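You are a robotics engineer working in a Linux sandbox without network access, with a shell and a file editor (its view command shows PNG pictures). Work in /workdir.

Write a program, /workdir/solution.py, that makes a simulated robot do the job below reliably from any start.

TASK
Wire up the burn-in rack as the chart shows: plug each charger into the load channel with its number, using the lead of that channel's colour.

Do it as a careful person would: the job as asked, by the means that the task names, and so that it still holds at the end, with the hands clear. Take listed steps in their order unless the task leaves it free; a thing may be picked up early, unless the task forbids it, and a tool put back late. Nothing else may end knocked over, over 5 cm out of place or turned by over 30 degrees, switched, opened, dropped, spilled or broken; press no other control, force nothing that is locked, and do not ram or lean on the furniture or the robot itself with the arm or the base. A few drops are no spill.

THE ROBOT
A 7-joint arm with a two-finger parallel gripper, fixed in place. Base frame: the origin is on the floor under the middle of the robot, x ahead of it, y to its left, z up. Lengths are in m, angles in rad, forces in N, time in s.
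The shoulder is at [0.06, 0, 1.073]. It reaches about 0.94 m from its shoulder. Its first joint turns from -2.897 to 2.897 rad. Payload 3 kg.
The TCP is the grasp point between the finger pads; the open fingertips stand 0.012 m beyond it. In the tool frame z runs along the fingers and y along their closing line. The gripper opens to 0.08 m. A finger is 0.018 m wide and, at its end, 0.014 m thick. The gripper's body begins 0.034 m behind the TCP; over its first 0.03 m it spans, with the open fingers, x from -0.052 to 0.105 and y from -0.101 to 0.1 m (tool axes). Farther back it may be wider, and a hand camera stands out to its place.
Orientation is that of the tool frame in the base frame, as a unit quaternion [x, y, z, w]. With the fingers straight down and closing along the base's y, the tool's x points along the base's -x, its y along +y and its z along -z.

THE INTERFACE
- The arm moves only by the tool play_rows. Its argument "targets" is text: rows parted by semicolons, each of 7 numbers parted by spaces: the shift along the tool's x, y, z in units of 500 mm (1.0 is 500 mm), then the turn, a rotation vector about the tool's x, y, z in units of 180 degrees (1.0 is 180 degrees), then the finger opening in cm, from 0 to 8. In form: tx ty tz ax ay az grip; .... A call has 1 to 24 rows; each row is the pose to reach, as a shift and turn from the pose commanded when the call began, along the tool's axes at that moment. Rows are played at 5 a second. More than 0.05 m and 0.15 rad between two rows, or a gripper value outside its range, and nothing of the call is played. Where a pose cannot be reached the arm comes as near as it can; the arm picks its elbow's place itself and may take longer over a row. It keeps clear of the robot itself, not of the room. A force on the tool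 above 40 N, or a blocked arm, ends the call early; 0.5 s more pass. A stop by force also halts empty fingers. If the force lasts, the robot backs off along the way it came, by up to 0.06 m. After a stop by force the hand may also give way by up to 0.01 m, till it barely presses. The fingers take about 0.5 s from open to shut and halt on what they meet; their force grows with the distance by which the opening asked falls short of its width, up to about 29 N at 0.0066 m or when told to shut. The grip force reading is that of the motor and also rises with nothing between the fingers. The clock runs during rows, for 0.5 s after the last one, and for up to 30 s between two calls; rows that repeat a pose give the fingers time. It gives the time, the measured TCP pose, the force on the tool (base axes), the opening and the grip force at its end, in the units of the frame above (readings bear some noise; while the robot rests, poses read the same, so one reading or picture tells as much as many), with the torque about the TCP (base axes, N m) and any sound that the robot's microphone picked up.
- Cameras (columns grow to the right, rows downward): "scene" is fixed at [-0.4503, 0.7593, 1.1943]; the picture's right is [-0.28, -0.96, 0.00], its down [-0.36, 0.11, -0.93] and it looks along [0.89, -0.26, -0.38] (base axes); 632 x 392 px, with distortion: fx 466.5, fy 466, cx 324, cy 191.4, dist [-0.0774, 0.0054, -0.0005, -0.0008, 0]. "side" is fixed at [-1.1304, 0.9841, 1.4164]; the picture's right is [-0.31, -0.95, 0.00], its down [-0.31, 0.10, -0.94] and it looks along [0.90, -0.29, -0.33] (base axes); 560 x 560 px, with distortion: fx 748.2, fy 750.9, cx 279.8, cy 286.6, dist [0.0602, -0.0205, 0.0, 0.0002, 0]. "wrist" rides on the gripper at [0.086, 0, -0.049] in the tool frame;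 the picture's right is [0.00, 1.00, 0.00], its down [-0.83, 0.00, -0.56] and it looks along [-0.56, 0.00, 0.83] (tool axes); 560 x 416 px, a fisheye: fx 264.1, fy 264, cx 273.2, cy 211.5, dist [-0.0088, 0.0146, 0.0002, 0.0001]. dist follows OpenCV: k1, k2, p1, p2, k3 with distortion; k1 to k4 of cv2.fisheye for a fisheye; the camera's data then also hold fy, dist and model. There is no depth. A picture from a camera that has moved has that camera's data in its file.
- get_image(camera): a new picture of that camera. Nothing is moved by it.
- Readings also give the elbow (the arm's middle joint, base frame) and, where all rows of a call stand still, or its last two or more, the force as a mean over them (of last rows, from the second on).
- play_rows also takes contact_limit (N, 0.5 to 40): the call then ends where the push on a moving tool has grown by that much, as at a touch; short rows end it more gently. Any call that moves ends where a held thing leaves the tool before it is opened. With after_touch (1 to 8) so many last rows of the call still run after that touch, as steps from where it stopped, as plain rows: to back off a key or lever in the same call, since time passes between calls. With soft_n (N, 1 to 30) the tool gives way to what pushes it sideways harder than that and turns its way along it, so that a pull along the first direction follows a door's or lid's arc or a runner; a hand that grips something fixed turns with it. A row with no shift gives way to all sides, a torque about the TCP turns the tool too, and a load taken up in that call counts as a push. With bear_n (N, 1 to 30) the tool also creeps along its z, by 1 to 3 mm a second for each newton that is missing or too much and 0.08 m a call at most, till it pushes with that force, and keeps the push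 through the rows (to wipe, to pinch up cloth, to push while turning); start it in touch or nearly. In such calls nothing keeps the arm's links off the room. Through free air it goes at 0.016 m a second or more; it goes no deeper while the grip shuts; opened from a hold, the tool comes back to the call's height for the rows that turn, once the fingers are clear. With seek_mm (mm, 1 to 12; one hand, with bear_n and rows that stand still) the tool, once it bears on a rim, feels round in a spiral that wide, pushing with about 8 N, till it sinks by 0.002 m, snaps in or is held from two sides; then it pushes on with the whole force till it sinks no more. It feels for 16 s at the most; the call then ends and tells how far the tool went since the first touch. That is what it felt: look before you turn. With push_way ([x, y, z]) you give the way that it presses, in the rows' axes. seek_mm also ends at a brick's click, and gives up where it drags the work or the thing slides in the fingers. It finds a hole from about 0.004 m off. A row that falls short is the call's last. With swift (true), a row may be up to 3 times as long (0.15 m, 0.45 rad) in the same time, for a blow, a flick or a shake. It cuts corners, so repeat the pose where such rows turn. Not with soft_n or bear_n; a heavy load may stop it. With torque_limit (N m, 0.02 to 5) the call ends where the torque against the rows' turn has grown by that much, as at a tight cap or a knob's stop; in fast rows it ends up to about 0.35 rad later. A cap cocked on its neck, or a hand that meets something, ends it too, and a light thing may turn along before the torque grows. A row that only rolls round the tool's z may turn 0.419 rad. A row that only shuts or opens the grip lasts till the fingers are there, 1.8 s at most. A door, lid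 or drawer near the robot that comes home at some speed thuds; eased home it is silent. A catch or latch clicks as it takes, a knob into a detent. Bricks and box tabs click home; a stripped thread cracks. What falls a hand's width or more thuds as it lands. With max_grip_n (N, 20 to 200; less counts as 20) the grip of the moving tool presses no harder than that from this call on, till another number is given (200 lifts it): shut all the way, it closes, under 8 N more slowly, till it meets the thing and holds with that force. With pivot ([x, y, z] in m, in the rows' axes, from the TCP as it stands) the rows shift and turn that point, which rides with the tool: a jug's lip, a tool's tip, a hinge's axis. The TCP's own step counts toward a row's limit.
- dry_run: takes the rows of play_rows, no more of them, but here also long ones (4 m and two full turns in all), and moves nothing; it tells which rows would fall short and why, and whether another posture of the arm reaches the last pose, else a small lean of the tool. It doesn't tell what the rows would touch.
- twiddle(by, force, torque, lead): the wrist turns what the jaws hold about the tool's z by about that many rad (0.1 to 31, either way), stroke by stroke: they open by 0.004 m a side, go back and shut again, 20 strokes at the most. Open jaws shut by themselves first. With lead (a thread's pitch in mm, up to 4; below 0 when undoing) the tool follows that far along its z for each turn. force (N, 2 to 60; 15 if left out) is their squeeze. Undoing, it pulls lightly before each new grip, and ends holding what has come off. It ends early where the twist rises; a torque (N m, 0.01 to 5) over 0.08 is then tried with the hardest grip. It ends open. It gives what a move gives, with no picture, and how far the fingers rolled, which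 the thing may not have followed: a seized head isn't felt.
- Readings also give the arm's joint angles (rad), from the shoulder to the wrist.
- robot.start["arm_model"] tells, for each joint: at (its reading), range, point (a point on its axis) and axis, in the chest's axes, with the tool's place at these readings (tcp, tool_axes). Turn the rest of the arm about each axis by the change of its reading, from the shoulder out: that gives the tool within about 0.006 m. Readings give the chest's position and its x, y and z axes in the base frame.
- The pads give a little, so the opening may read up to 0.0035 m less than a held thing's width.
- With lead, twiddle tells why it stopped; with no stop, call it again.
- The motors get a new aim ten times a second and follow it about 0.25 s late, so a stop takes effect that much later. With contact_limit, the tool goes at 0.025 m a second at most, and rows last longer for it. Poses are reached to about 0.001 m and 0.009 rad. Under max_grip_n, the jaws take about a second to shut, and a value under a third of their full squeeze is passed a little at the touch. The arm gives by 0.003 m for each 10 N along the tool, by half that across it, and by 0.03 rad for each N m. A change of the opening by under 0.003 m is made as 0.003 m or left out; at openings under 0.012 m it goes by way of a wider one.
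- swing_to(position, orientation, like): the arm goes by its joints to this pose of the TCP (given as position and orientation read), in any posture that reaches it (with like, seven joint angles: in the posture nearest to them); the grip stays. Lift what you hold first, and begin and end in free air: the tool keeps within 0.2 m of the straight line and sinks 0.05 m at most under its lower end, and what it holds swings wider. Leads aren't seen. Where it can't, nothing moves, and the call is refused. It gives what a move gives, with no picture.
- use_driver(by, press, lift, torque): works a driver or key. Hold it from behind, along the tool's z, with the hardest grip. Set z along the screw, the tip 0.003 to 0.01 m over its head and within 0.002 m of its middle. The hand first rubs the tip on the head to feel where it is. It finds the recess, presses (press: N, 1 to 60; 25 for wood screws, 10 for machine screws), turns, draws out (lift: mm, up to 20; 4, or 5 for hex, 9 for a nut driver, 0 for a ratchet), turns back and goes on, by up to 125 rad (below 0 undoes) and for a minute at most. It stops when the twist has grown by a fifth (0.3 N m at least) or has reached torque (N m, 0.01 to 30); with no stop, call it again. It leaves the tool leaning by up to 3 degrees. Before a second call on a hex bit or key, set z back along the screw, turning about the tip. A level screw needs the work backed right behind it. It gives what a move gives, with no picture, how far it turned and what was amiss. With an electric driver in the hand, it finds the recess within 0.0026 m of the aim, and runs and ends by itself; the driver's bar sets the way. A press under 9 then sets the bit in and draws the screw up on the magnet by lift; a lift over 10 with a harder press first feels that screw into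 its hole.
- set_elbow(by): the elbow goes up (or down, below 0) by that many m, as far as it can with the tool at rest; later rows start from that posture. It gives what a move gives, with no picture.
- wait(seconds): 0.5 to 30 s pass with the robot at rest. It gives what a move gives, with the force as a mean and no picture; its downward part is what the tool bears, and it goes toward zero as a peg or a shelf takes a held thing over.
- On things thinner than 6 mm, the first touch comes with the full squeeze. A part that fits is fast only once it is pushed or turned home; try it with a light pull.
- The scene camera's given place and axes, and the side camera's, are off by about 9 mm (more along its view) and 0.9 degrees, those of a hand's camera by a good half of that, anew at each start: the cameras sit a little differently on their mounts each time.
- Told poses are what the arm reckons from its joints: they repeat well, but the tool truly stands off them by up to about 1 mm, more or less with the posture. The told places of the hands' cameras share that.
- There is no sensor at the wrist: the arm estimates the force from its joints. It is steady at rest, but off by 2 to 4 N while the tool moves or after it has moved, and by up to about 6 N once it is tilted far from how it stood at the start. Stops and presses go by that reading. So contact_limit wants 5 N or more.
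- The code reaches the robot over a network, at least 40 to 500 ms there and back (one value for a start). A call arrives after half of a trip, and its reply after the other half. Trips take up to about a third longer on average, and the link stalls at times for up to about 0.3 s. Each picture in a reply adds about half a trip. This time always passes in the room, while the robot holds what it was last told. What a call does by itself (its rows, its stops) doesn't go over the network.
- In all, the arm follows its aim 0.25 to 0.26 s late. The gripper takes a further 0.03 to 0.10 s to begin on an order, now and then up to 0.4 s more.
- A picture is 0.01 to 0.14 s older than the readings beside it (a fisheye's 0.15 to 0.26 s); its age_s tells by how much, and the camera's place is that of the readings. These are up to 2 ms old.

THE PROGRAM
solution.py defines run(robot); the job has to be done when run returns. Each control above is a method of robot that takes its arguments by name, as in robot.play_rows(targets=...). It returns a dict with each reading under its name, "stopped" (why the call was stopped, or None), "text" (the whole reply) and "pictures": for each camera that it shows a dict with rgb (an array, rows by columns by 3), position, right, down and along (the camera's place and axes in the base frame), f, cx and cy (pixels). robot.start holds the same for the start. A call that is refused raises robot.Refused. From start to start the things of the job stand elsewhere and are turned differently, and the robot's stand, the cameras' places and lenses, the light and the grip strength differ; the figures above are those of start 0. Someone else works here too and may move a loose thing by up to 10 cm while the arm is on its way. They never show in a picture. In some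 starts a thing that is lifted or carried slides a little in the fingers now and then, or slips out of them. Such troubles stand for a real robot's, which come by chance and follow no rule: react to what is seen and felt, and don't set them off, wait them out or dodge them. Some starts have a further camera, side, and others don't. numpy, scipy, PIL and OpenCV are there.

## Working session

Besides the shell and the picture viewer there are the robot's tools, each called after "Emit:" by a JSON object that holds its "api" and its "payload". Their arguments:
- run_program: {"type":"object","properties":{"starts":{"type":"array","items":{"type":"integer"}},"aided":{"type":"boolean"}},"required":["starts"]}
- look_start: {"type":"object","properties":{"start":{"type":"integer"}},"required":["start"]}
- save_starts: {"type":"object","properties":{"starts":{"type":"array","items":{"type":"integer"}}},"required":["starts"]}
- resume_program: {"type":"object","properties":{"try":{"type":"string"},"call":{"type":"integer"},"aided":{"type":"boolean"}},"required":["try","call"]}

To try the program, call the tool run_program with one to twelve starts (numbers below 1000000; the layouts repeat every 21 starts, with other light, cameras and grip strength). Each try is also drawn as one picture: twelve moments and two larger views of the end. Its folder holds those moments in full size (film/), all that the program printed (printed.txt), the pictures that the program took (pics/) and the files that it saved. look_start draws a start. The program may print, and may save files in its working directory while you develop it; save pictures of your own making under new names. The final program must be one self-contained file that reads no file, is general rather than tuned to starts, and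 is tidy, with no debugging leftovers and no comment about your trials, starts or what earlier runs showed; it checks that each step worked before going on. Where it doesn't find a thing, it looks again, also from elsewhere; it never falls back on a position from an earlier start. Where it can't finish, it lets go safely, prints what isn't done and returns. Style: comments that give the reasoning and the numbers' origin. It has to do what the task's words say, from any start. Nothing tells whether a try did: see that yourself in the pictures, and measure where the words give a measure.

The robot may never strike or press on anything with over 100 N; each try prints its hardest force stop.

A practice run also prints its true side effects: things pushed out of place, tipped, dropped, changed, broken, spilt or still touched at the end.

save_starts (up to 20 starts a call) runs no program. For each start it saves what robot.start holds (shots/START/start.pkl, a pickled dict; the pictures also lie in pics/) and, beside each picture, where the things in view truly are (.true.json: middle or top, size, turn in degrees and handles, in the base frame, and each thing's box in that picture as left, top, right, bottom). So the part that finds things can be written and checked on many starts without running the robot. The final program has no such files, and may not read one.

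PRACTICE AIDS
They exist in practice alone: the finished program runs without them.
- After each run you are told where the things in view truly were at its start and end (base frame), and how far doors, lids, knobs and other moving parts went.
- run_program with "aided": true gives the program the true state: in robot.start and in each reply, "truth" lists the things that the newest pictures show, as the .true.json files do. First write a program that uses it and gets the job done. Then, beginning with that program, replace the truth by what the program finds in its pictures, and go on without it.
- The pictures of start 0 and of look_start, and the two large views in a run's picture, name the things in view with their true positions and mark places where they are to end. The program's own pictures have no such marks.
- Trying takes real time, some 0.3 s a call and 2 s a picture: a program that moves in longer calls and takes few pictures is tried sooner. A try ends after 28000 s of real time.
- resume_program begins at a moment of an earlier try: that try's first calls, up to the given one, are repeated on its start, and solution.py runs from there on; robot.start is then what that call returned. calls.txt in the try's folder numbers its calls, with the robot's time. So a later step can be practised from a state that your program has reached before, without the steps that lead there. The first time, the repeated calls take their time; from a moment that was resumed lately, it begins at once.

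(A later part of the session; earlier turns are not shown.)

```bash
cd /workdir; cat src/a_head* src/b_view*
```

```text
"""Wire the burn-in rack: for each channel, its lead's flat plug goes into the charger and its barrel
plug into the load bank.

Planning is done in the bank's frame: the origin is on the table under the middle of the bank's front
face, u runs to the right (channel 1 to 8), n into the rack and h up. A heading is measured from n,
anticlockwise. Lengths are in m, angles in rad.
"""
import contextlib
import itertools
import re

import cv2
import numpy as np
from scipy.optimize import least_squares
from scipy.spatial.transform import Rotation

UP = np.array([0.0, 0.0, 1.0])
AHEAD = np.array([0.0, 1.0, 0.0])

# The chart's colours, channel 1 first, and how they look to the cameras.
COLOURS = ("red", "yellow", "green", "blue", "orange", "white", "purple", "black")
LABEL_RGB = np.array([(175, 45, 45), (215, 180, 35), (50, 140, 65), (45, 80, 185),
                      (215, 105, 35), (215, 215, 210), (115, 60, 165), (45, 47, 52)], float)
BANK_RGB = np.array((55.0, 80.0, 115.0))

# The rack's dimensions, triangulated from hand-camera pictures. The table's height and the chargers'
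# place behind the bank only start the search: the survey measures both.
TABLE_Z = 0.74
PITCH = 0.062
CHANNEL_U = (np.arange(8) - 3.5) * PITCH
BANK_HALF, BANK_DEPTH, BANK_TOP = 0.252, 0.07, 0.06
LABEL_HALF, LABEL_N, STRIP_H = 0.0223, (0.0026, 0.0326), (0.046, 0.055)
SOCKET_H, SOCKET_RADIUS = 0.031, 0.0025
PORT_N, PORT_H, PORT_HALF = 0.1057, 0.1112, (0.0067, 0.0027)
# The bank and the chargers as boxes (low and high corner), with room for the play between the two.
FIXTURES = np.array([[(-BANK_HALF, 0, 0), (BANK_HALF, BANK_DEPTH, BANK_TOP)], [(-0.3, 0.085, 0), (0.3, 0.35, 0.13)]])


class Trouble(Exception):
    """A step didn't work; the caller lets go and looks again."""


def wrap(angle):
    return (angle + np.pi) % (2 * np.pi) - np.pi


def level(heading):
    """The level unit vector with this heading."""
    return np.array([-np.sin(heading), np.cos(heading), 0.0])


def tool_axes(heading, tilt=0.0):
    """The tool's axes (columns) for a plug with this heading. The camera is then over the cord, and a
    positive tilt points the fingers forward, which brings the wrist nearer to the shoulder."""
    ahead = level(heading)
    down = np.array([-ahead, np.cross(UP, ahead), -UP]).T
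    return down @ Rotation.from_rotvec([0, -tilt, 0]).as_matrix()


class Frame:
    """A level frame whose second axis has the given yaw in the parent frame."""

    def __init__(self, x, y, z, yaw):
        self.origin, self.yaw = np.array([x, y, z], float), yaw
        s, c = np.sin(yaw), np.cos(yaw)
        self.axes = np.array([[s, c, 0], [-c, s, 0], [0, 0, 1]])

    def out(self, points):
        return np.asarray(points) @ self.axes.T + self.origin

    def into(self, points):
        return (np.asarray(points) - self.origin) @ self.axes


BASE = Frame(0, 0, 0, np.pi / 2)


def box_corners(low, high):
    return np.array(list(itertools.product(*zip(low, high))), float)


# ---------------------------------------------------------------- pictures

class View:
    """One picture, with its camera placed in a chosen frame."""

    # The hand camera's told place and axes (rows: right, down, along) in the tool frame.
    MOUNT_AT = np.array([0.086, 0.0, -0.049])
    MOUNT_AXES = np.array([[0, 1, 0], [-0.8269, 0, -0.5623], [-0.5623, 0, 0.8269]])

    def __init__(self, picture, opening=None, mount=np.zeros(6)):
        """opening is the fingers', for a picture of the hand camera."""
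        self.picture, self.opening = picture, opening
        self.rgb = picture["rgb"]
        self.told_axes = np.array([picture["right"], picture["down"], picture["along"]], float)
        self.told_at = np.array(picture["position"], float)
        self.place(BASE, mount)
        self.clear = self.clear_pixels()

    def place(self, frame, mount):
        """Put the camera into a frame; mount is its true shift and turn from the told pose."""
        self.at = frame.into(self.told_at + mount[:3] @ self.told_axes)
        self.axes = Rotation.from_rotvec(mount[3:]).as_matrix().T @ self.told_axes @ frame.axes
        return self

    def project(self, points):
        """Pixels of points; those that the lens doesn't cover land far outside the picture."""
        p, k = self.picture, self.picture["dist"]
        x, y, z = np.moveaxis((np.asarray(points) - self.at) @ self.axes.T, -1, 0)
        if p["model"] == "fisheye":
            r = np.maximum(np.hypot(x, y), 1e-9)
            t = np.arctan2(r, z)
            t2 = t * t
            scale = np.where(t < 1.5, t * (1 + t2 * (k[0] + t2 * (k[1] + t2 * (k[2] + t2 * k[3])))), 9) / r
        else:
            z = np.maximum(z, 1e-3)
            r2 = (x * x + y * y) / z ** 2
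            scale = np.where(r2 < 1.2, 1 + r2 * (k[0] + r2 * k[1]), 9) / z
        return np.stack([p["cx"] + p["f"] * scale * x, p["cy"] + p["fy"] * scale * y], -1)

    def tool_pose(self):
        """The TCP and the tool's axes in the base frame. The camera's told pose has finer digits than
        the plain readings."""
        axes = Rotation.from_matrix(self.told_axes.T @ self.MOUNT_AXES).as_matrix()
        return self.told_at - axes @ self.MOUNT_AT, axes

    def clear_pixels(self):
        """Where the picture shows the room, not the hand or the fisheye's black corners."""
        clear = np.ones(self.rgb.shape[:2], np.uint8)
        if self.opening is None:
            return clear
        p = self.picture
        rows, cols = np.indices(clear.shape)
        clear[np.hypot(cols - p["cx"], rows - p["cy"]) > 1.04 * p["f"]] = 0
        tcp, axes = self.tool_pose()
        y = self.opening / 2
        parts = [box_corners((-0.011, y - 0.001, -0.016), (0.010, y + 0.016, 0.0135)),
                 np.r_[box_corners((-0.011, y, -0.016), (0.011, y + 0.017, -0.008)),
                       box_corners((-0.012, y + 0.006, -0.036), (0.016, y + 0.034, -0.030))]]
        for part, side in itertools.product(parts, (1, -1)):
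            outline = self.project(tcp + part * (1, side, 1) @ axes.T).astype(np.int32)
            cv2.fillConvexPoly(clear, cv2.convexHull(outline), 0)
        palm = np.array([(0.032, y, -0.032) for y in np.linspace(-0.11, 0.11, 15)])
        edge = self.project(tcp + palm @ axes.T)
        cv2.fillPoly(clear, [np.r_[edge, [(2000, 2000), (-2000, 2000)]].astype(np.int32)], 0)
        return clear

    def sample(self, points, image=None):
        """The picture's colours at a two-dimensional array of points, and which of them are in view."""
        q = self.project(points).astype(np.float32)
        return (cv2.remap(self.rgb if image is None else image, q, None, cv2.INTER_LINEAR),
                cv2.remap(self.clear, q, None, cv2.INTER_NEAREST) > 0)


def plane(us, ns, hs):
    """A grid of points; one of the three coordinates is a single number."""
    return np.squeeze(np.stack(np.meshgrid(us, ns, hs), -1))


def chroma(rgb):
    """Two colour ratios and the brightness, as logarithms: shade then changes the last alone."""
    r, g, b = np.moveaxis(np.log(np.asarray(rgb, np.float32) + 12), -1, 0)
    return np.stack([r - g, b - (r + g) / 2, (r + g + b) / 3], -1)


def likeness(features, rgb):
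    """0 to 1; the widths cover the cameras' colour casts and exposures."""
    return np.exp(-0.5 * (((features - chroma(rgb)) / np.float32([0.25, 0.3, 0.55])) ** 2).sum(-1))


# ---------------------------------------------------------------- finding the rack

def spot_bank(view):
    """Search a picture for the row of eight labels on navy. Gives a score (up to 8) and a rough frame."""
    cell = 0.005
    ticks = np.arange(-1.1, 1.1, cell)
    rgb, seen = view.place(BASE, np.zeros(6)).sample(plane(ticks, ticks, TABLE_Z + BANK_TOP))
    features = chroma(rgb)
    labels = [cv2.blur(likeness(features, c) * seen, (4, 4)) for c in LABEL_RGB]
    navy = cv2.blur(likeness(features, BANK_RGB) * seen, (2, 2))
    yaws = np.radians(np.arange(0, 360, 1.5))
    right, ahead = np.c_[np.sin(yaws), -np.cos(yaws)], np.c_[np.cos(yaws), np.sin(yaws)]
    best = (0.0, None)
    for k in (0, 1, 2, 4, 6):  # the colours that stand out from a grey room seed the search
        seeds = np.argwhere(labels[k] > 0.35)[:, ::-1]
        if not len(seeds):
            continue
        seeds = seeds[::len(seeds) // 1500 + 1]

        def at(image, u, n):
            q = np.clip(np.rint(seeds[:, None] + (u * right + n * ahead) / cell).astype(int), 0, len(ticks) - 1)
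            return image[q[..., 1], q[..., 0]]

        score = sum(at(labels[c], u, 0) * (0.4 + 0.3 * at(navy, u + PITCH / 2, 0.01) + 0.3 * at(navy, u, 0.032))
                    for c, u in enumerate(CHANNEL_U - CHANNEL_U[k]))
        i, j = np.unravel_index(score.argmax(), score.shape)
        if score[i, j] > best[0]:
            x, y = ticks[seeds[i]] - CHANNEL_U[k] * right[j] - np.mean(LABEL_N) * ahead[j]
            best = (score[i, j], Frame(x, y, TABLE_Z, wrap(yaws[j])))
    return best


def rack_outlines():
    """Short pieces (two ends each) of the edges of the labels, strips, sockets and ports; with each,
    from how far it can be measured, and whether it is on a charger."""
    def quad(corners, count):
        corners = np.array(corners)
        return [(a + (b - a) * t, a + (b - a) * (t + 0.01)) for a, b in zip(corners, np.roll(corners, 1, 0))
                for t in np.linspace(0.2, 0.8, count)]

    ring = ((-1, 0), (1, 0), (1, 1), (-1, 1))
    pieces, ranges, on_charger = [], [], []
    for u in CHANNEL_U:
        label = quad([(u + s * LABEL_HALF, LABEL_N[i], BANK_TOP) for s, i in ring], 4)
        strip = quad([(u + s * LABEL_HALF, 0, STRIP_H[i]) for s, i in ring], 4)
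        socket = [[(u + SOCKET_RADIUS * np.cos(b), 0, SOCKET_H + SOCKET_RADIUS * np.sin(b)) for b in (a, a + 0.01)]
                  for a in np.arange(8) * np.pi / 4]
        port = quad([(u + s * PORT_HALF[0], 0, PORT_H + (2 * i - 1) * PORT_HALF[1]) for s, i in ring], 3)
        for group, limit in ((label, 0.3), (strip, 0.25), (socket, 0.16), (port, 0.3)):
            pieces += group
            ranges += [limit] * len(group)
            on_charger += [group is port] * len(group)
    return np.array(pieces), np.array(ranges), np.array(on_charger)


def find_edges(view, pieces, reach):
    """The strongest edge within reach (px) across each piece: found or not, its pixel and its normal."""
    start, end = np.moveaxis(view.project(pieces), 1, 0)
    normal = (end - start)[:, ::-1] * (-1, 1)
    normal /= np.linalg.norm(normal, axis=1)[:, None] + 1e-12
    steps = np.arange(-reach - 0.5, reach + 0.51, 0.25)
    line = (start[:, None] + normal[:, None] * steps[:, None]).astype(np.float32)
    profile = cv2.remap(cv2.GaussianBlur(view.rgb.astype(np.float32), (0, 0), 0.6), line, None, cv2.INTER_LINEAR)
    slope = np.linalg.norm(profile[:, 4:] - profile[:, :-4], axis=-1)
    peak = slope.argmax(1)
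    found = (peak > 0) & (peak < slope.shape[1] - 1) & (slope.max(1) > 6)
    found &= cv2.remap(view.clear, line, None, cv2.INTER_NEAREST).all(1)
    weight = np.clip(slope - 0.7 * slope.max(1)[:, None], 0, None)
    offset = weight @ steps[2:-2] / (weight.sum(1) + 1e-9)
    return found, start + normal * offset[:, None], normal


def patch_scores(match, seen, size, surround):
    """By how much a box of this size (cells) stands out from its surround, all over a match map."""
    outer = tuple(s + 2 * surround for s in size)
    inside, around = cv2.blur(match, size), cv2.blur(match, outer)
    share = np.prod(size) / np.prod(outer)
    return (inside - around) / (1 - share) * (cv2.blur(seen.astype(np.float32), outer) > 0.97)


class Rack:
    """The hand camera's true mount, the frame of the bank as it was surveyed, and within that frame the
    chargers and the bank as it stands now. Views at several headings and tilts tell the mount's error
    from the rack's place."""

    # One sigma of each unknown, and 0 for one that is held: the mount as the robot's data give it, the rest loose.
    SURVEYING = np.r_[[0.004] * 3, [0.007] * 3, 0.05, 0.05, 0.01, 0.2, 0.02, 0.01, 0.005, 0.02, np.zeros(4)]
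    FOLLOWING = np.r_[np.zeros(14), 0.02, 0.02, 0, 0.05]

    def __init__(self, rough):
        self.start = np.r_[np.zeros(6), rough.origin, rough.yaw, 0, PORT_N, 0, np.pi / 2, 0, 0, 0, np.pi / 2]
        self.adopt(self.start)

    def adopt(self, values):
        self.values, self.mount = values, values[:6]
        self.frame, self.chargers, self.bank = (Frame(*part) for part in values[6:].reshape(3, 4))

    def placed(self, points, on_charger):
        return np.where(on_charger, self.chargers.out(points).T, self.bank.out(points).T).T

    def solve(self, views, sightings, noise, spread):
        """sightings, per view: model points, on a charger or not, their pixels, the measured directions."""
        free, values = spread > 0, self.values.copy()

        def misses(unknowns):
            values[free] = unknowns
            self.adopt(values)
            out = [(unknowns - self.start[free]) / spread[free] * noise]
            for view, (points, on_charger, pixels, normals) in zip(views, sightings):
                shown = view.place(self.frame, self.mount).project(self.placed(points, on_charger))
                out.append(((shown - pixels) * normals).sum(1))
            return np.concatenate(out)

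        fit = least_squares(misses, values[free], loss="cauchy", f_scale=noise, x_scale=spread[free])
        return np.median(abs(misses(fit.x)))

    def port_scores(self, view, us):
        """A grid on the chargers' faces, in steps of 0.5 mm, and how like a port's middle each point is."""
        grid = self.chargers.out(plane(us, 0, PORT_H + np.arange(-20, 21) * 0.0005).swapaxes(0, 1))
        image, seen = view.sample(grid)
        return grid, patch_scores(-chroma(image)[..., 2], seen, (27, 11), 4)

    def find_row(self, views):
        """The chargers stand up to half a pitch to one side of the bank, so one port alone can't tell
        which it is: slide all eight along together."""
        us, shifts = np.arange(-0.35, 0.35, 0.0005), np.arange(-0.06, 0.06, 0.001)
        scores = np.max([self.port_scores(view, us)[1].max(0) for view in views], 0)
        values = self.values.copy()
        values[10] += shifts[np.interp(CHANNEL_U + shifts[:, None], us, scores).sum(1).argmax()]
        self.adopt(values)

    def middles(self, view, ports):
        """Sightings of the middles of the labels (and ports), searched for within 2 cm of the model."""
        view.place(self.frame, self.mount)
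        points, on_charger, pixels = [], [], []
        for u, rgb in zip(CHANNEL_U, LABEL_RGB):
            label = np.array([u, np.mean(LABEL_N), BANK_TOP])
            grid = self.bank.out(label + plane(np.arange(-45, 46), np.arange(-38, 39), 0) * 0.001)
            image, seen = view.sample(grid)
            searches = [(label, False, 0.2, grid, patch_scores(likeness(chroma(image), rgb), seen, (45, 31), 3))]
            if ports:
                searches.append(((u, 0, PORT_H), True, 0.4, *self.port_scores(view, u + np.arange(-50, 51) * 0.0005)))
            for middle, is_port, least, grid, scores in searches:
                if scores.max() > least:
                    points.append(middle)
                    on_charger.append(is_port)
                    pixels.append(view.project(grid.reshape(-1, 3)[scores.argmax()]))
        twice = np.repeat(np.arange(len(points)), 2)
        return (np.reshape(points, (-1, 3))[twice], np.array(on_charger, bool)[twice],
                np.reshape(pixels, (-1, 2))[twice], np.tile(np.eye(2), (len(points), 1)))

    def fit_edges(self, views, spread):
        """Gives the median miss (px), and for each edge that was found whether it is on a charger."""
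        pieces, ranges, on_charger = rack_outlines()
        for reach in (3, 2, 1.5, 1.5):
            placed, sightings = self.placed(pieces, on_charger), []
            for view in views:
                found, pixels, normals = find_edges(view, placed, reach)
                found &= np.linalg.norm(placed[:, 0] - view.at, axis=1) < ranges
                sightings.append((pieces[found, 0], on_charger[found], pixels[found], normals[found]))
            miss = self.solve(views, sightings, 0.5, spread)
        return miss, np.concatenate([sighting[1] for sighting in sightings])

    def fit(self, views):
        """Middles first, then edges. True if the model sits on the pictures."""
        self.solve(views, [self.middles(view, False) for view in views], 2.0, self.SURVEYING)
        self.find_row(views)
        for _ in range(2):
            self.solve(views, [self.middles(view, True) for view in views], 2.0, self.SURVEYING)
        miss, on_charger = self.fit_edges(views, self.SURVEYING)
        return miss < 0.35 and on_charger.sum() > 100

    def follow(self, views):
        """The bank stands loose on the table, and a long push slides it by some millimetres."""
        before = self.values
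        self.solve(views, [self.middles(view, False) for view in views], 2.0, self.FOLLOWING)
        miss, edges = self.fit_edges(views, self.FOLLOWING)
        if miss > 0.45 or len(edges) < 60:
            self.adopt(before)
```

```bash
cd /workdir; cat src/c_leads.py src/d_arm.py
```

```text
# ---------------------------------------------------------------- finding the leads

FLAT, BARREL = 0, 1
KINDS = ("flat", "barrel")
WHITE, BLACK, BARE, UNSEEN = 5, 7, 8, 9
CORD, LUMP = 1, 2
# A plug's body is 28 mm long, with 10 mm of metal in front and a 10 mm sleeve behind.
BODY_HALF, METAL, SLEEVE = 0.014, 0.010, 0.010
WIDTH, HEIGHT = (0.016, 0.011), (0.009, 0.011)
# The six hues as multiples of the table's colour beside them, which takes out cast and exposure.
HUES = {0: (1.47, 0.50, 0.44), 1: (1.86, 1.44, 0.34), 2: (0.52, 1.08, 0.63),
        3: (0.49, 0.73, 1.37), 4: (1.85, 0.94, 0.41), 6: (1.02, 0.62, 1.24)}


def disc(size):
    return cv2.getStructuringElement(cv2.MORPH_ELLIPSE, (size, size))


class Plug:
    """A plug's pose: the middle of its body, its heading, its pitch (tip up is positive) and its roll."""

    def __init__(self, channel, kind, at, heading, pitch=0.0, roll=0.0):
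        self.channel, self.kind, self.at = channel, kind, np.array(at, float)
        self.heading, self.pitch, self.roll, self.misfit = heading, pitch, roll, 0.0

    @property
    def axes(self):
        """Rows, before the roll: along, to the left, up."""
        ahead = level(self.heading)
        along = ahead * np.cos(self.pitch) + UP * np.sin(self.pitch)
        left = np.array([-ahead[1], ahead[0], 0])
        return np.array([along, left, UP * np.cos(self.pitch) - ahead * np.sin(self.pitch)])

    @property
    def section(self):
        """The corners of the body's cross-section (left, up), less their rounding."""
        s, c = np.sin(self.roll), np.cos(self.roll)
        half = np.array([WIDTH[self.kind], HEIGHT[self.kind]]) / 2 - 0.0004
        return box_corners(-half, half) @ [[c, s], [-s, c]]

    def parts(self):
        """Corner points of the body, of the sleeve with a stub of cord, and of the metal."""
        w, t = WIDTH[self.kind] / 2, HEIGHT[self.kind] / 2
        section = self.section + np.sign(self.section) * (0.0004, 0)
        # The lower edges lie in shade; a white plug's sides are as dull as the table nearly to the top.
        section[:, 1] = np.maximum(section[:, 1], t - 0.004 if self.channel == WHITE else 0.001 - t)
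        body = np.array([(along, *corner) for along in (-BODY_HALF, BODY_HALF) for corner in section])
        sleeve = np.r_[box_corners((-BODY_HALF, -0.003, -0.002), (-BODY_HALF, 0.003, 0.002)),
                       box_corners((-0.034, -0.0018, -0.001), (-0.034, 0.0018, 0.001))]
        metal = box_corners((BODY_HALF, 0.001 - w, -t), (BODY_HALF + METAL, w - 0.001, 0.003))
        return [self.at + part @ self.axes for part in (body, sleeve, metal)]


class Sheet:
    """A picture redrawn on the table's plane in 1 mm cells, each with the lead whose colour it has."""

    CELL, H = 0.001, 0.005
    # The part of the plane that is looked at: the table's front and both sides of the bank.
    LOW, HIGH = np.array([-0.5, -0.27]), np.array([0.5, 0.16])

    def __init__(self, view, middle, reach):
        self.eye, self.middle = view.at, middle
        self.low = np.clip(middle[:2] - reach, self.LOW, self.HIGH - 0.1)
        high = np.clip(middle[:2] + reach, self.LOW + 0.1, self.HIGH)
        grid = plane(np.arange(self.low[0], high[0], self.CELL), np.arange(self.low[1], high[1], self.CELL), self.H)
        self.grid = grid[..., :2].astype(np.float32)
        rgb, seen = view.sample(grid)
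        for box in FIXTURES:
            box = box_corners(*box + np.array([[-0.004], [0.004]]) * (1, 1, 0))
            box[:, 2] = np.minimum(box[:, 2], self.eye[2] - 0.02)
            hidden = cv2.convexHull(self.cells(self.cast(box)).astype(np.int32))
            seen &= cv2.fillConvexPoly(np.ones(seen.shape, np.uint8), hidden, 0) > 0
        self.label, self.share = self.classify(*self.over_table(rgb, seen))
        # The shadow at the foot of a fixture is as dark as the black lead.
        for low, high in FIXTURES:
            foot = ((grid > low - 0.016) & (grid < high + 0.016)).all(-1) & (self.label == BLACK)
            self.label[foot], self.share[foot] = UNSEEN, 0
        self.owners = np.where((self.share > 0.5) | (self.label == UNSEEN), self.label, BARE).astype(np.uint8)

    def over_table(self, rgb, seen):
        """Each cell's colour as a multiple of the bare table's around it, and which cells are table."""
        def spread(image, cells):
            small = cv2.resize(image, None, fx=0.25, fy=0.25, interpolation=cv2.INTER_AREA)
            return cv2.resize(cv2.GaussianBlur(small, (0, 0), cells / 4), seen.shape[::-1])

        rgb = cv2.GaussianBlur(rgb.astype(np.float32), (0, 0), 0.6) + 1
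        table = np.median(rgb[seen][::7], 0) if seen.any() else np.float32(100)
        for limit, cells in ((0.45, 36), (0.3, 16)):
            odd = np.uint8(abs(np.log(rgb / table)).max(-1) > limit)
            weight = np.float32(seen & (cv2.dilate(odd * seen, disc(11)) == 0)) + np.float32(1e-4)
            table = spread(rgb * weight[..., None], cells) / spread(weight, cells)[..., None]
        # Toward the table's rim, an odd patch wider than two plugs side by side is the floor or the tray.
        rim = (self.grid[..., 1] < -0.19) | (abs(self.grid[..., 0]) > 0.38)
        floor = cv2.morphologyEx(odd | ~seen, cv2.MORPH_OPEN, np.ones((41, 41), np.uint8))
        return rgb / table, seen & ~(rim & (floor > 0))

    @staticmethod
    def classify(ratio, seen):
        """For each cell the likeliest lead, and how much of the cell that lead fills (0 to 1)."""
        light = ratio.mean(-1)
        tint = (ratio - light[..., None]) / (light[..., None] + 0.1)
        hues = np.float32(list(HUES.values()))
        hues = (hues - hues.mean(1)[:, None]) / (hues.mean(1)[:, None] + 0.1)
        size = np.linalg.norm(hues, axis=1)
        along = tint @ (hues / size[:, None]).T
        best = along.argmax(-1)
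        label = np.uint8(list(HUES))[best]
        share = np.clip((along.max(-1) / size[best] - 0.45) / 0.4 + 0.5, 0, 1)
        # White is 1.8 times as bright as the table. Black is 0.25 to 0.55 times as bright, and its gloss
        # is a little redder than the table; shadows keep the table's tint and mostly stay above 0.6.
        dark = light - 2 * np.clip(ratio[..., 0] - ratio[..., 1], 0, 0.05)
        for grey, fill in ((WHITE, (light - 1.3) / 0.4 + 0.5), (BLACK, (0.56 - dark) / 0.2 + 0.5)):
            wins = (share < 0.5) & (fill > share)
            label[wins], share[wins] = grey, np.minimum(fill, 1)[wins]
        label[share <= 0], label[~seen] = BARE, UNSEEN
        return label, share.astype(np.float32)

    def cast(self, points):
        """Where points appear on the sheet."""
        span = points - self.eye
        return (self.eye + span * ((self.H - self.eye[2]) / span[..., 2])[..., None])[..., :2]

    def cells(self, points):
        return (np.asarray(points)[..., :2] - self.low) / self.CELL

    def lookup(self, image, points, outside):
        q = self.cells(points).astype(np.float32).reshape(1, -1, 2)
        return cv2.remap(image, q, None, cv2.INTER_NEAREST, borderValue=outside).reshape(np.shape(points)[:-1])

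    def evidence(self, channel):
        """How much of each cell is this lead's, and whether that is known: another lead may hide it.
        Dark cells count as known, since most of them are shadows."""
        return self.share * (self.label == channel), np.isin(self.owners, (channel, BARE, BLACK))

    def outside(self, plug, grid):
        """The distance of cells from the plug's outline (negative inside), and from its metal's."""
        gaps = []
        for part in plug.parts():
            hull = cv2.convexHull(self.cast(part).astype(np.float32))[:, 0]
            normals = (np.roll(hull, -1, 0) - hull)[:, ::-1] * np.float32([1, -1])
            normals /= np.linalg.norm(normals, axis=1)[:, None] + 1e-12
            gaps.append((grid @ normals.T - (hull * normals).sum(1)).max(-1))
        return np.minimum(gaps[0], gaps[1]), gaps[2]

    def candidates(self, channel, kinds):
        """Rough poses of either plug on each patch of the colour that is thicker than a cord."""
        share, known = self.evidence(channel)
        vote = cv2.blur((2 * share - 1) * known, (2, 2)).astype(np.float32)
        vote = cv2.copyMakeBorder(vote, 80, 80, 80, 80, cv2.BORDER_CONSTANT, value=0)
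        _, _, stats, middles = cv2.connectedComponentsWithStats(np.uint8(cv2.blur(share, (9, 9)) > 0.75))
        offsets = plane(np.arange(-20, 21), np.arange(-20, 21), 0)[..., :2] * 2 * self.CELL
        found = []
        for i in np.argsort(-stats[1:, 4])[:4] + 1:
            if not 12 < stats[i, 4] < 2000:
                continue
            col, row = np.rint(middles[i]).astype(int)
            window = vote[row + 16:row + 145:2, col + 16:col + 145:2]
            for kind in kinds:
                middle, scores = np.r_[self.grid[row, col], HEIGHT[kind] / 2], []
                headings = np.arange(30) * 2 * np.pi / 30
                for heading in headings:
                    gap = self.outside(Plug(channel, kind, middle, heading), middle[:2] + offsets)[0]
                    template = np.interp(gap, (-0.001, 0.001, 0.003, 0.004), (1, -0.5, -0.5, 0))
                    scores.append(cv2.matchTemplate(window, np.float32(template), cv2.TM_CCORR) / abs(template).sum())
                scores = np.array(scores)
                for _ in range(2):  # a patch can be two plugs that touch
                    j, y, x = np.unravel_index(scores.argmax(), scores.shape)
                    if scores[j, y, x] > 0.4:
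                        found.append(Plug(channel, kind, middle + np.array([x - 12, y - 12, 0]) * 2 * self.CELL,
                                          headings[j]))
                    scores[:, max(y - 4, 0):y + 5, max(x - 4, 0):x + 5] = -1
        return found

    def plugs(self, channel, kinds=(FLAT, BARREL)):
        """The lead's plugs that show on this sheet, by kind: the choice with the least misfit in all.
        Good fits come to 0.04 to 0.15; a plug that is left out counts as 0.3."""
        fits = [fit_plug([self], rough) for rough in self.candidates(channel, kinds)]
        choices = [[None] + [plug for plug in fits if plug.kind == kind] for kind in kinds]
        best = min((pair for pair in itertools.product(*choices)
                    if len(pair) < 2 or None in pair or np.linalg.norm(pair[0].at - pair[1].at) > 0.011),
                   key=lambda pair: sum(plug.misfit if plug else 0.3 for plug in pair))
        return {plug.kind: plug for plug in best if plug}

    def trace(self, plug, length):
        """Points 3 mm apart along the cord behind a plug, each with its heading toward the plug. Where
        another lead lies over the cord, the trace goes straight on."""
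        share = cv2.GaussianBlur(self.evidence(plug.channel)[0], (0, 0), 1.5)
        at, heading = plug.at - level(plug.heading) * (BODY_HALF + SLEEVE), plug.heading
        turns, trail, lost = np.linspace(-0.6, 0.6, 25), [], 0
        while len(trail) * 0.003 < length and lost < 5:
            rays = np.array([at - np.outer(np.arange(3, 13) * 0.001, level(heading + turn)) for turn in turns])
            heading += 0.6 * turns[(self.lookup(share, rays, 0).mean(1) - 0.15 * abs(turns)).argmax()]
            at = at - 0.003 * level(heading)
            lost = lost + 1 if self.lookup(self.owners, at, UNSEEN) in (BARE, UNSEEN) else 0
            trail.append((at, heading))
        return trail[:len(trail) - lost]

    def cord_points(self, channel):
        """Points all along the middle of a lead, each with both headings of the lead there."""
        own = cv2.GaussianBlur(np.float32(self.owners == channel), (0, 0), 1.5)
        slope_n, slope_u = np.gradient(own)
        sine, cosine = (cv2.blur(image, (15, 15)) for image in (2 * slope_u * slope_n, slope_u ** 2 - slope_n ** 2))
        cells = np.argwhere((own > 0.6) & (own > cv2.dilate(own, disc(5)) - 0.05))[::8]
        return [(np.r_[self.grid[row, col], 0], np.arctan2(sine[row, col], cosine[row, col]) / 2 + turn)
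                for row, col in cells for turn in (0, np.pi)]

    def clutter(self, plug=None):
        """What lies on each cell, apart from the given plug: nothing (0), a CORD or a LUMP."""
        owners = self.owners.copy()
        if plug:
            owners[np.minimum(*self.outside(plug, self.grid)) < 0.002] = BARE
        bodies = sum(cv2.morphologyEx(np.uint8(owners == channel), cv2.MORPH_OPEN, disc(8)) for channel in range(8))
        # Near a plug's body even thin things stand high: they are its sleeve or its metal.
        return np.uint8(owners < BARE) * (CORD + (cv2.dilate(bodies, disc(19)) > 0)).astype(np.uint8)


def fit_plug(sheets, rough):
    """Fit the plug's outline to the sheets. Two sheets from different places also give its height and
    pitch, for it may rest on a cord. The misfit is the wrong area as a share of the outline's."""
    samples = []
    for sheet in sheets:
        share, known = sheet.evidence(rough.channel)
        col, row = np.rint(sheet.cells(rough.at)).astype(int)
        window = np.s_[max(row - 48, 0):max(row + 49, 0), max(col - 48, 0):max(col + 49, 0)]
        gap, metal_gap = sheet.outside(rough, sheet.grid[window])
        # The cord tells front from back, so the lane ahead of the plug counts too.
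        reverse = Plug(rough.channel, rough.kind, rough.at, rough.heading + np.pi)
        near = (gap < 0.005) | (sheet.outside(reverse, sheet.grid[window])[0] < 0.002)
        if rough.channel in (WHITE, BLACK):  # the metal often mirrors something as bright or dark as these
            near &= (metal_gap > 0) | (gap < -0.002)
        if len(sheets) > 1:  # the cord behind the sleeve bends up or down, which isn't the plug's pitch
            near &= (sheet.grid[window] - sheet.cast(rough.at)) @ level(rough.heading)[:2] > -0.022
        near &= known[window]
        samples.append((sheet.grid[window][near], share[window][near]))
    # Steps in u, n and heading; in height and pitch; in roll. Its cord can hold a barrel plug on edge.
    steps = np.array([0.001, 0.001, 0.04, 0.001, 0.04, 0.15])
    free = np.array([True] * 3 + [len(sheets) > 1] * 2 + [rough.kind == BARREL])

    def posed(x):
        change = np.zeros(6)
        change[free] = x * steps[free]
        plug = Plug(rough.channel, rough.kind, rough.at + (*change[:2], 0), wrap(rough.heading + change[2]),
                    change[4], change[5] + 0.3 * free[5])
        plug.at[2] = plug.section[:, 1].max() + 0.0004 + max(change[3], -0.001)
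        return plug

    def fills(x):
        return [np.clip(0.5 - sheet.outside(posed(x), grid)[0] / 0.0025, 0, 1)
                for sheet, (grid, _) in zip(sheets, samples)]

    def misses(x):
        return np.concatenate([fill - share for fill, (_, share) in zip(fills(x), samples)] + [0.3 * x])

    x = least_squares(lambda y: misses(y - 10), np.full(free.sum(), 10.0), diff_step=0.005, max_nfev=12,
                      xtol=1e-3).x - 10
    plug = posed(x)
    wrong, shown = (misses(x)[:-len(x)] ** 2).sum(), sum(fill.sum() for fill in fills(x))
    whole = len(sheets) * (2 * BODY_HALF * WIDTH[plug.kind] + 0.00005) / Sheet.CELL ** 2
    plug.misfit = (wrong + 0.7 * max(whole - shown, 0)) / max(shown, whole)
    return plug


# ---------------------------------------------------------------- the arm

# Of the arm's 0.719 m: as far as it works with ease, and as far as it may go. A push is commanded up to
# 8 mm beyond where the hand is, and that must not carry the elbow past straight.
EASY_STRETCH, FULL_STRETCH = 0.69, 0.705
# High over the table's front, where a swing has its 0.2 m of room.
OVERVIEW = (0.0, -0.15, 0.31)


class Arm:
    """Moves and pictures in the bank's frame."""

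    def __init__(self, robot):
        self.robot, self.reading = robot, robot.start
        self.frame, self.mount = BASE, np.zeros(6)
        self.grip = 0.08
        self.sounds = []
        model = robot.start["arm_model"]
        self.shoulder = np.array(robot.start["chest position"]) + model["point"][0]
        self.wrist_range = model["range"][6]
        self.precise = None

    def base_pose(self):
        if self.precise is not None:
            return self.precise
        return np.array(self.reading["position"]), Rotation.from_quat(self.reading["orientation"]).as_matrix()

    @property
    def at(self):
        return self.frame.into(self.base_pose()[0])

    @property
    def axes(self):
        return self.frame.axes.T @ self.base_pose()[1]

    @property
    def tilt(self):
        return np.arctan2(-self.axes[2, 0], -self.axes[2, 2])

    @property
    def heading(self):
        """With as many full turns as the last joint's reading shows."""
        across = self.axes[:, 1]
        near = self.azimuth(self.at) - self.reading["joint angles"][6]
        return near + wrap(np.arctan2(-across[1], -across[0]) - near)

    @property
    def width(self):
        return self.reading["grip_width"]

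    @property
    def force(self):
        return np.array(self.reading.get("mean force") or self.reading["wrist_force"]) @ self.frame.axes

    def azimuth(self, at):
        """The heading from the shoulder to a point. The last joint reads about azimuth less heading."""
        u, n, _ = at - self.frame.into(self.shoulder)
        return np.arctan2(-u, n)

    def heading_range(self, at, margin=0.3):
        return self.azimuth(at) - self.wrist_range[1] + margin, self.azimuth(at) - self.wrist_range[0] - margin

    def unwound(self, at, heading):
        """The heading with the number of full turns that suits the last joint."""
        middle = np.mean(self.heading_range(at))
        return middle + wrap(heading - middle)

    def stretch(self, at, heading, tilt):
        """How far the wrist's centre would be from the shoulder; 0.719 is the arm's whole length. That
        centre lies 0.2068 behind the TCP and 0.088 off the tool's axis (from the arm's model)."""
        axis = tool_axes(heading, tilt)[:, 2]
        span = self.frame.into(self.shoulder) - (np.asarray(at) - 0.2068 * axis)
        along = span @ axis
        return np.hypot(np.linalg.norm(span - along * axis) - 0.088, along)

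    def listen(self, reply):
        """A plug snaps as it goes home and pops as it comes out."""
        self.sounds += re.findall("snap|pop", " ".join(re.findall("^heard.*", reply["text"], re.MULTILINE)))
        return reply

    def note(self, reply):
        self.reading, self.precise = self.listen(reply), None

    def play(self, poses, **options):
        """Play (place, axes, opening) rows. They are reckoned from the measured pose, so playing the
        same pose again takes out what is left of an error."""
        at, axes = self.at, self.axes
        rows = [np.r_[(p - at) @ axes / 0.5, Rotation.from_matrix(axes.T @ r).as_rotvec() / np.pi, grip * 100]
                for p, r, grip in poses]
        self.note(self.robot.play_rows(targets=";".join(" ".join("%.5f" % v for v in row) for row in rows), **options))
        return not self.reading["stopped"]

    def move(self, *stations, step=0.04, hold=0, grip=None, **options):
        """Go through (place, heading, tilt) stations in straight lines. False if it was stopped."""
        self.grip = self.grip if grip is None else grip
        last, poses = np.r_[self.at, self.heading, self.tilt], []
        for at, heading, tilt in stations:
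            goal = np.r_[at, heading, tilt]
            count = int(max(np.linalg.norm((goal - last)[:3]) / step, np.linalg.norm((goal - last)[3:]) / 0.125)) + 1
            poses += [(p[:3], tool_axes(*p[3:]), self.grip) for p in np.linspace(last, goal, count + 1)[1:]]
            last = goal
        poses += poses[-1:] * hold
        return all(self.play(poses[i:i + 24], **options) for i in range(0, len(poses), 24))

    def shift(self, by, rows=1, hold=0, grip=None, **options):
        """Move by a vector without turning."""
        self.grip = self.grip if grip is None else grip
        return self.play([(self.at + np.asarray(by) * min(i / rows, 1), self.axes, self.grip)
                          for i in range(1, rows + hold + 1)], **options)

    def unwind(self):
        """Straight moves can wind the first and third joints against each other till they reach their
        ends, or leave the elbow past straight (0.47). A swing brings back the posture of the start."""
        joints = self.reading["joint angles"]
        if abs(joints[2]) > 0.5 or joints[3] < 0.5:
            self.move((self.at * (1, 1, 0) + UP * OVERVIEW[2], self.heading, self.tilt), (OVERVIEW, 0.0, 0.0))
            x, y, z = self.frame.out(OVERVIEW)
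            like = np.array(self.robot.start["joint angles"]) * (0, 1, 0, 1, 0, 1, 0)
            like[[0, 6]] = np.arctan2(y, x), self.azimuth(OVERVIEW)
            self.note(self.robot.swing_to(position=[x, y, z], like=like.tolist(), orientation=Rotation.from_matrix(
                self.frame.axes @ tool_axes(0.0)).as_quat().tolist()))

    def look(self):
        picture = self.listen(self.robot.get_image(camera="wrist"))["pictures"]["wrist"]
        view = View(picture, self.width, self.mount).place(self.frame, self.mount)
        self.precise = view.tool_pose()
        return view

    def within_reach(self, at, heading, tilt):
        """The station, brought toward the shoulder and into the last joint's range as far as need be."""
        at = np.array(at, float)
        inward = (self.frame.into(self.shoulder) - at) * (1, 1, 0)
        while self.stretch(at, heading, tilt) > EASY_STRETCH:
            at += 0.01 * inward / np.linalg.norm(inward)
        return at, np.clip(self.unwound(at, heading), *self.heading_range(at)), tilt

    def view_from(self, at, heading=0.0, tilt=0.0):
        """A picture from there, or from as near to there as the arm reaches. It is taken at rest, since
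        the hand camera's pictures are up to 0.26 s old."""
        self.move(self.within_reach(at, heading, tilt), hold=2)
        return self.look()
```

```bash
cd /workdir; cat src/e_survey.py src/f_grip.py src/g_push.py src/z_dev.py
```

```text
# ---------------------------------------------------------------- the survey

# Place, heading and tilt of the survey's pictures. The turned ones show the camera's sideways error,
# the tilted ones its error in height; the hand stays at least 4 cm off the rack in all of them.
SURVEY = (((-0.2, -0.08, 0.18), 0.0, 0.1), ((-0.13, 0.02, 0.15), 0.0, 0.45), ((-0.08, -0.06, 0.15), 0.9, 0.0),
          ((0.0, -0.08, 0.2), 0.0, -0.3), ((0.0, -0.06, 0.08), 0.0, 0.0), ((0.08, -0.06, 0.15), -0.9, 0.0),
          ((0.13, 0.02, 0.15), 0.0, 0.45), ((0.2, -0.08, 0.18), 0.0, 0.0))


def approach_bank(arm, rough):
    """Look down at where the bank is thought to be, till the hand camera agrees. Gives its frame or None."""
    for _ in range(3):
        arm.frame = rough
        score, found = spot_bank(arm.view_from(OVERVIEW))
        if score < 1.5:
            return None
        if np.linalg.norm(found.origin - rough.origin) < 0.05 and abs(wrap(found.yaw - rough.yaw)) < 0.2:
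            return found
        rough = found
    return None


def bank_guesses(arm):
    """Rough frames of the bank: from the start's pictures, then from a sweep of the hand round the robot."""
    spots = [spot_bank(View(picture)) for picture in arm.robot.start["pictures"].values()]
    yield from (frame for score, frame in sorted(spots, key=lambda spot: -spot[0]) if score > 1.0)
    for yaw in (0.8, 0.0, -0.8, -1.6, 1.6):
        arm.frame = Frame(0, 0, TABLE_Z, yaw)
        score, frame = spot_bank(arm.view_from((0, 0.42, 0.4), 0.0, 0.35))
        if score > 1.0:
            yield frame


def survey(arm):
    """Find the rack and measure it. Afterwards the arm works in the bank's frame."""
    for guess in bank_guesses(arm):
        rough = approach_bank(arm, guess)
        if rough is None:
            continue
        arm.frame, rack = rough, Rack(rough)
        views = [arm.view_from(*station) for station in SURVEY]
        if rack.fit(views):
            arm.frame, arm.mount = rack.frame, rack.mount
            return rack
        arm.move((OVERVIEW, 0, 0))
    raise Trouble("the rack wasn't found")


# ---------------------------------------------------------------- choosing a grip

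FINGER_HALF, FINGER_THICK, FINGER_TIP = 0.009, 0.014, 0.012
CORD_THICK = 0.0036
# The last joint is planned to stay this far from its ends.
WRIST_MARGIN = 0.12
# Beyond 0.5 the hand camera would come down on the table.
TILTS = np.arange(0, 0.51, 0.1)
# The upright of the rack with the chart on it.
UPRIGHT = np.array([(-0.3, 0.15, 0), (0.3, 0.35, 0.36)])


def hand_outline(opening):
    """Points on the underside of the hand, in the tool frame: the robot's data, narrowed by touching."""
    palm = [(x, y, z) for x, z in ((-0.018, -0.035), (0.018, -0.035), (-0.03, -0.05), (0.03, -0.05))
            for y in np.linspace(-0.101, 0.101, 21)]
    bulge = [(-0.052, y, -0.04) for y in np.linspace(-0.04, 0.04, 5)]
    camera = [(x, y, z) for x, z in ((0.075, -0.045), (0.095, -0.048), (0.105, -0.058)) for y in (-0.025, 0, 0.025)]
    fingers = [(x, side * (opening / 2 + y), z) for x in (-0.01, 0.01) for side in (-1, 1)
               for y, z in ((0, FINGER_TIP), (FINGER_THICK, FINGER_TIP), (0.017, -0.01), (0.034, -0.03))]
    return np.array(palm + bulge + camera + fingers)


def under_fingers(at, heading, inner, outer):
    """A point for each square millimetre under both fingers, from inner to outer off the middle."""
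    side = np.arange(inner, outer, 0.001)
    along, across = np.meshgrid(np.linspace(-0.01, 0.01, 21), np.r_[side, -side])
    return at + along[..., None] * level(heading) + across[..., None] * level(heading + np.pi / 2)


class Grip:
    """Where the hand shuts: over a point of the table, with the fingertips at the height floor."""

    def __init__(self, over, heading, tilt, opening, floor, cost):
        tips = FINGER_TIP * np.cos(tilt) + FINGER_HALF * abs(np.sin(tilt))
        self.at = over * (1, 1, 0) - level(heading) * FINGER_TIP * np.sin(tilt) + UP * (floor + tips)
        self.heading, self.tilt, self.opening, self.floor, self.cost = heading, tilt, opening, floor, cost

    def station(self, rise=0.0):
        return self.at + UP * rise, self.heading, self.tilt


def plug_grips(sheet, plug):
    """Grips on a plug's body for which the fingers find room. 3 mm behind the middle is best: the
    fingers then stay off the face even if the plug slides back in them."""
    clutter, width = sheet.clutter(plug), np.ptp(plug.section[:, 0]) + 0.0008
    for slide, yaw, gap in itertools.product((-0.003, 0, -0.006, 0.003), (0, -0.18, 0.18, -0.36, 0.36), (0.006, 0.0025)):
        # Jaws that are set askew turn the plug into line as they shut.
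        over, heading = plug.at + slide * level(plug.heading), plug.heading + yaw
        opening = width / np.cos(yaw) + 2 * FINGER_HALF * abs(np.tan(yaw)) + 2 * gap
        below = sheet.lookup(clutter, under_fingers(over, heading, width / 2, opening / 2 + FINGER_THICK + 0.001), 0)
        if (below == LUMP).sum() > 8:
            continue
        cords = (below == CORD).sum() > 8
        floor = max(CORD_THICK + 0.0002 if cords else 0.001, plug.at[2] - HEIGHT[plug.kind] / 2)
        cost = abs(slide + 0.003) * 100 + abs(yaw) * 3 + 0.5 * (gap < 0.004) + 0.5 * cords
        for tilt in TILTS:
            yield Grip(over, heading, tilt, opening, floor, cost)


def cord_grips(sheet, channel, points, ends, opening=0.012):
    """Grips at these points of a cord, where nothing lies under the fingers and no other lead between
    them; the nearer to one of the ends, the better."""
    clutter = sheet.clutter()
    for over, heading in points:
        below = sheet.lookup(clutter, under_fingers(over, heading, opening / 2 - 0.0015,
                                                    opening / 2 + FINGER_THICK + 0.001), 0)
        middle, between = (sheet.lookup(sheet.owners, under_fingers(over, heading, 0, half), BARE)
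                           for half in (0.002, opening / 2))
        if (below > 0).sum() < 12 and (middle == channel).mean() > 0.5 and (between[between != channel] < BARE).sum() < 25:
            cost = 17 * min(np.linalg.norm((over - end)[:2]) for end in ends)
            for tilt in TILTS:
                yield Grip(over, heading, tilt, opening, 0.0004, cost)


def lead_grips(sheet, channel):
    """Grips on any part of a lead. Held by a plug, all of it hangs straight; held by its cord, it hangs
    double; both strands at once are the last resort."""
    plugs, points = sheet.plugs(channel).values(), sheet.cord_points(channel)
    ends = [plug.at for plug in plugs] or [sheet.eye]
    groups = [(1 - plug.kind, plug_grips(sheet, plug)) for plug in plugs]
    groups += [(extra, cord_grips(sheet, channel, points, ends, opening))
               for extra, opening in ((3, 0.012), (7, 0.028), (8, 0.05))]
    for extra, grips in groups:
        for grip in grips:
            grip.cost += extra
            yield grip


# ---------------------------------------------------------------- pushing a plug home

# A plug's middle is this far before the face when its tip is 4 mm off, and when it is home.
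POISED, HOME = 0.028, 0.016


def standing_out(view, mouth, heading, channel, kind):
    """How far short of HOME a plug shows in a picture from above: its body is the box of one colour
    that stands out from its surround. Infinite if there is no such box before the mouth."""
    cell, way = 0.0005, level(heading)
    across, along = np.meshgrid(np.arange(-26, 27) * cell, np.arange(-109.5, 10) * cell)
    top = mouth + UP * HEIGHT[kind] / 2
    features = chroma(view.sample(top + along[..., None] * way + across[..., None] * np.cross(way, UP))[0])
    lane, middle = abs(across) < WIDTH[kind] / 2 - 0.001, abs(along + 0.018) < 0.009
    # Another cord may lie over the plug, so only the likeliest third of the cells give its colour.
    core = features[lane & middle]
    own = np.median(core[np.argsort(-likeness(core, LABEL_RGB[channel]))[:len(core) // 3]], 0)
    # Shade dims a plug toward the face: the stronger its tint, the less its brightness counts.
    spread = np.array([0.12, 0.12, 0.25]) + np.array([0.25, 0.25, 0.4]) * np.linalg.norm(own[:2])
    match = np.exp(-0.5 * (((features - own) / spread) ** 2).sum(-1))
    if match[middle & lane].mean() - match[middle & (abs(across) > WIDTH[kind] / 2 + 0.002)].mean() < 0.2:
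        return np.inf
    # From behind, the lit part of the rear face shows too, and makes the body look longer.
    sight = top - way * (HOME + BODY_HALF) - view.at
    length = 2 * BODY_HALF + 0.8 * HEIGHT[kind] * max(sight @ way / -sight[2], 0)

    def edge(at):
        return (match * lane * np.sign(at - along) * (abs(at - along) < 0.003)).sum()

    return max(np.arange(-6, 21) * cell,
               key=lambda out: edge(BODY_HALF - HOME - out) - edge(BODY_HALF - HOME - out - length))


class Push:
    """Ways to get the held plug into the port before it. Made while the plug is still clear of it."""

    # A plug takes about 14 N; the robot's estimate is off by up to 6 N, and the fingers hold over 30 N.
    FORCE = 24
    # What the push grows by per metre of commanded travel across the tool, measured on a seated plug.
    STIFFNESS = 2900.0

    def __init__(self, arm, mouth, heading):
        self.arm, self.mouth, self.heading, self.way = arm, mouth, heading, level(heading)
        self.free, self.heard, self.start = arm.force @ self.way, len(arm.sounds), arm.at

    @property
    def home(self):
        return self.arm.sounds[self.heard:][-1:] == ["snap"]

    @property
    def bearing(self):
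        return {"bear_n": self.FORCE, "push_way": list(self.way @ self.arm.axes)}

    def ease(self):
        """Take off the push but for 7 N; any pull would draw the plug out again. A stop at a touch eases
        it by itself, which the reading shows only a moment later."""
        self.arm.shift(np.zeros(3))
        excess = self.free - self.arm.force @ self.way - 7
        if excess > 0:
            self.arm.shift(-self.way * excess / self.STIFFNESS, hold=1)

    def straight(self, distance):
        """The rows go 7 mm beyond home, for the arm gives way by that much."""
        self.arm.shift(self.way * (distance + 0.007), rows=22, hold=2, contact_limit=self.FORCE)

    def seek(self, radius):
        """Feel round for the hole. True if the metal is then at least half-way in."""
        arm = self.arm
        self.ease()
        arm.shift(-self.way * 0.003, hold=1)
        arm.shift(np.zeros(3), hold=5, seek_mm=radius, **self.bearing)
        deep = (arm.at - self.start) @ self.way > POISED - HOME - METAL / 2
        return self.home or (deep and "held from two sides" in arm.reading["text"])

    def rock(self):
        """A plug that sits askew in the fingers sticks short of home: tip it up and down under the
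        push, about the mouth. The hand never leans toward the rack."""
        arm, at, tilt = self.arm, self.arm.at, self.arm.tilt
        for pitch in (0.06, -0.06, 0.13, -0.13, 0.2, 0.0):
            turn = Rotation.from_rotvec(np.cross(self.way, UP) * pitch)
            station = self.mouth + turn.apply(at - self.mouth), self.heading, tilt + pitch
            if not self.home and tilt + pitch > -0.04 and arm.stretch(*station) < FULL_STRETCH:
                arm.move(station, hold=4, **self.bearing)




import pickle, builtins, time
LOG = open('log.txt', 'w')
def fmt(x):
    if isinstance(x, np.ndarray): return np.round(x, 4).tolist()
    if isinstance(x, (float, np.floating)): return round(float(x), 4)
    if isinstance(x, np.integer): return int(x)
    if isinstance(x, Plug): return 'P(%s %s %s h%.2f p%.2f r%.2f m%.2f)' % (COLOURS[x.channel], KINDS[x.kind], fmt(x.at), x.heading, x.pitch, x.roll, x.misfit)
    if isinstance(x, Grip): return 'G(%s h%.2f t%.2f o%.4f f%.4f c%.2f)' % (fmt(x.at), x.heading, x.tilt, x.opening, x.floor, x.cost)
    if isinstance(x, (Sheet, View)): return 'S'
    if isinstance(x, (tuple, list)): return [fmt(y) for y in x]
    if isinstance(x, dict): return {str(fmt(k)): fmt(v) for k, v in x.items()}
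    if hasattr(x, '__next__') or callable(x): return '-'
    return x
RACK = [None]; DEPTH = [0]; ARM = [None]; COUNT = [0]; TRUTH = [None]; CALLS = [0]
def log(*a):
    builtins.print('  ' * DEPTH[0], *[fmt(x) for x in a], file=LOG, flush=True)
def look(self):
    r = self.listen(self.robot.get_image(camera="wrist")); CALLS[0] += 1
    view = View(r["pictures"]["wrist"], self.width, self.mount).place(self.frame, self.mount)
    self.precise = view.tool_pose(); ARM[0] = self
    pic = dict(view.picture); pic['rgb'] = None
    pic['rgb'] = cv2.imencode('.png', view.rgb)[1]
    pickle.dump(dict(picture=pic, width=self.width, frame=(*self.frame.origin, self.frame.yaw), chargers=tuple(RACK[0].values[10:14]) if RACK[0] else (0,0.1,0,np.pi/2), mount=self.mount, truth=r.get('truth'), at=self.at, time=self.reading['time']), open('w%03d.pkl' % COUNT[0], 'wb'))
    view.index = COUNT[0]; TRUTH[0] = r.get('truth'); log('look w%03d' % COUNT[0], self.at, 't', self.reading['time'])
    COUNT[0] += 1
    return view
Arm.look = look
SKIP = ('time','position','orientation','wrist_force','mean force','ft_torque','grip_width','finger_force','joint angles','elbow','chest position','chest axes',"joints allow a turn about the tool's z of")
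_play = Arm.play
def play(self, poses, **o):
    r = _play(self, poses, **o); CALLS[0] += 1
    ex = [l[:170] for l in self.reading['text'].split('\n') if l.split(':')[0] not in SKIP]
    log('#%d' % CALLS[0], 't%.0f' % self.reading['time'], len(poses), 'at', (self.at * 1000).round(1), 'miss %.1f' % (1000 * np.linalg.norm(self.at - poses[-1][0])), 'h%.2f t%.2f q7 %.2f' % (self.heading, self.tilt, self.reading['joint angles'][6]), 'F', self.force.round(1), 'w', self.width, {k: v for k, v in o.items() if k != 'push_way'} or '', 'Q', np.round(self.reading['joint angles'][:6], 2), *ex)
    return r
Arm.play = play
EVENTS = []
_note = Arm.note
def note(self, r):
    import inspect as I
    _note(self, r)
    if I.stack()[1].function == 'unwind': CALLS[0] += 1; EVENTS.append('swing'); log('SWING', self.at, np.round(r['joint angles'], 2), r['stopped'], r['text'][-200:].replace('\n', ' | '))
Arm.note = note
_pinit = Push.__init__
def pinit(self, arm, mouth, heading):
    if getattr(arm, 'truthful', None) is None: arm.truthful = 'truth' in arm.robot.start
    if arm.truthful:
        arm.shift(np.zeros(3)); arm.look(); log('POISED', COUNT[0] - 1, JOB[0].offset, JOB[0].level_tilt)
    _pinit(self, arm, mouth, heading)
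Push.__init__ = pinit
_fe = Rack.fit_edges
def fe(self, views, spread):
    r = _fe(self, views, spread); log('edges', r[0], len(r[1]), 'bank', self.values[14:] - (0, 0, 0, np.pi / 2)); return r
Rack.fit_edges = fe
JOB = [None]; _jinit = Job.__init__
def jinit(self, *a): JOB[0] = self; _jinit(self, *a)
Job.__init__ = jinit
def traced(cls, name, result=True):
    f = getattr(cls, name)
    def g(self, *a, **k):
        log('>', name, *[x for x in a if not isinstance(x, dict)], k or ''); DEPTH[0] += 1
        try: r = f(self, *a, **k)
        except Trouble as t:
            DEPTH[0] -= 1
            if not hasattr(t, 'told'): t.told = 1; log('! TROUBLE', name, t); EVENTS.append('[#%d %s: %s]' % (CALLS[0], name, t))
            raise
        if name in 'drag move_aside rehang lay_anew press unplug'.split(): EVENTS.append(name)
        DEPTH[0] -= 1
        if r is not None and result: log('<', name, r)
        if name == 'take' and TRUTH[0]:
            for t in TRUTH[0]:
                if t['name'] == '%s %s plug' % (COLOURS[r.channel], KINDS[r.kind]):
                    log('  TRUE err', ((r.at - self.arm.frame.into(t['centre'])) @ r.axes.T * 1000).round(1), 'pitch', r.pitch, np.radians(90 - t['tilt']), 'offset', self.offset)
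        return r
    setattr(cls, name, g)
for n in 'free_landing free_spot free_lane scan look_for shut_on take seize choose gap press drag put_down push_home plug_flat plug_barrel move_aside let_go inspect rehang lay_anew lay_out unplug wire'.split():
    if hasattr(Job, n): traced(Job, n)
_survey = survey
def survey(arm):
    RACK[0] = _survey(arm); log('rack', RACK[0].values); return RACK[0]
_run = run
def run(robot):
    t = time.time()
    try: _run(robot)
    finally: builtins.print('sim %.0f real %.0f cpu %.0f' % (ARM[0].reading['time'], time.time() - t, time.process_time()), *EVENTS)
```

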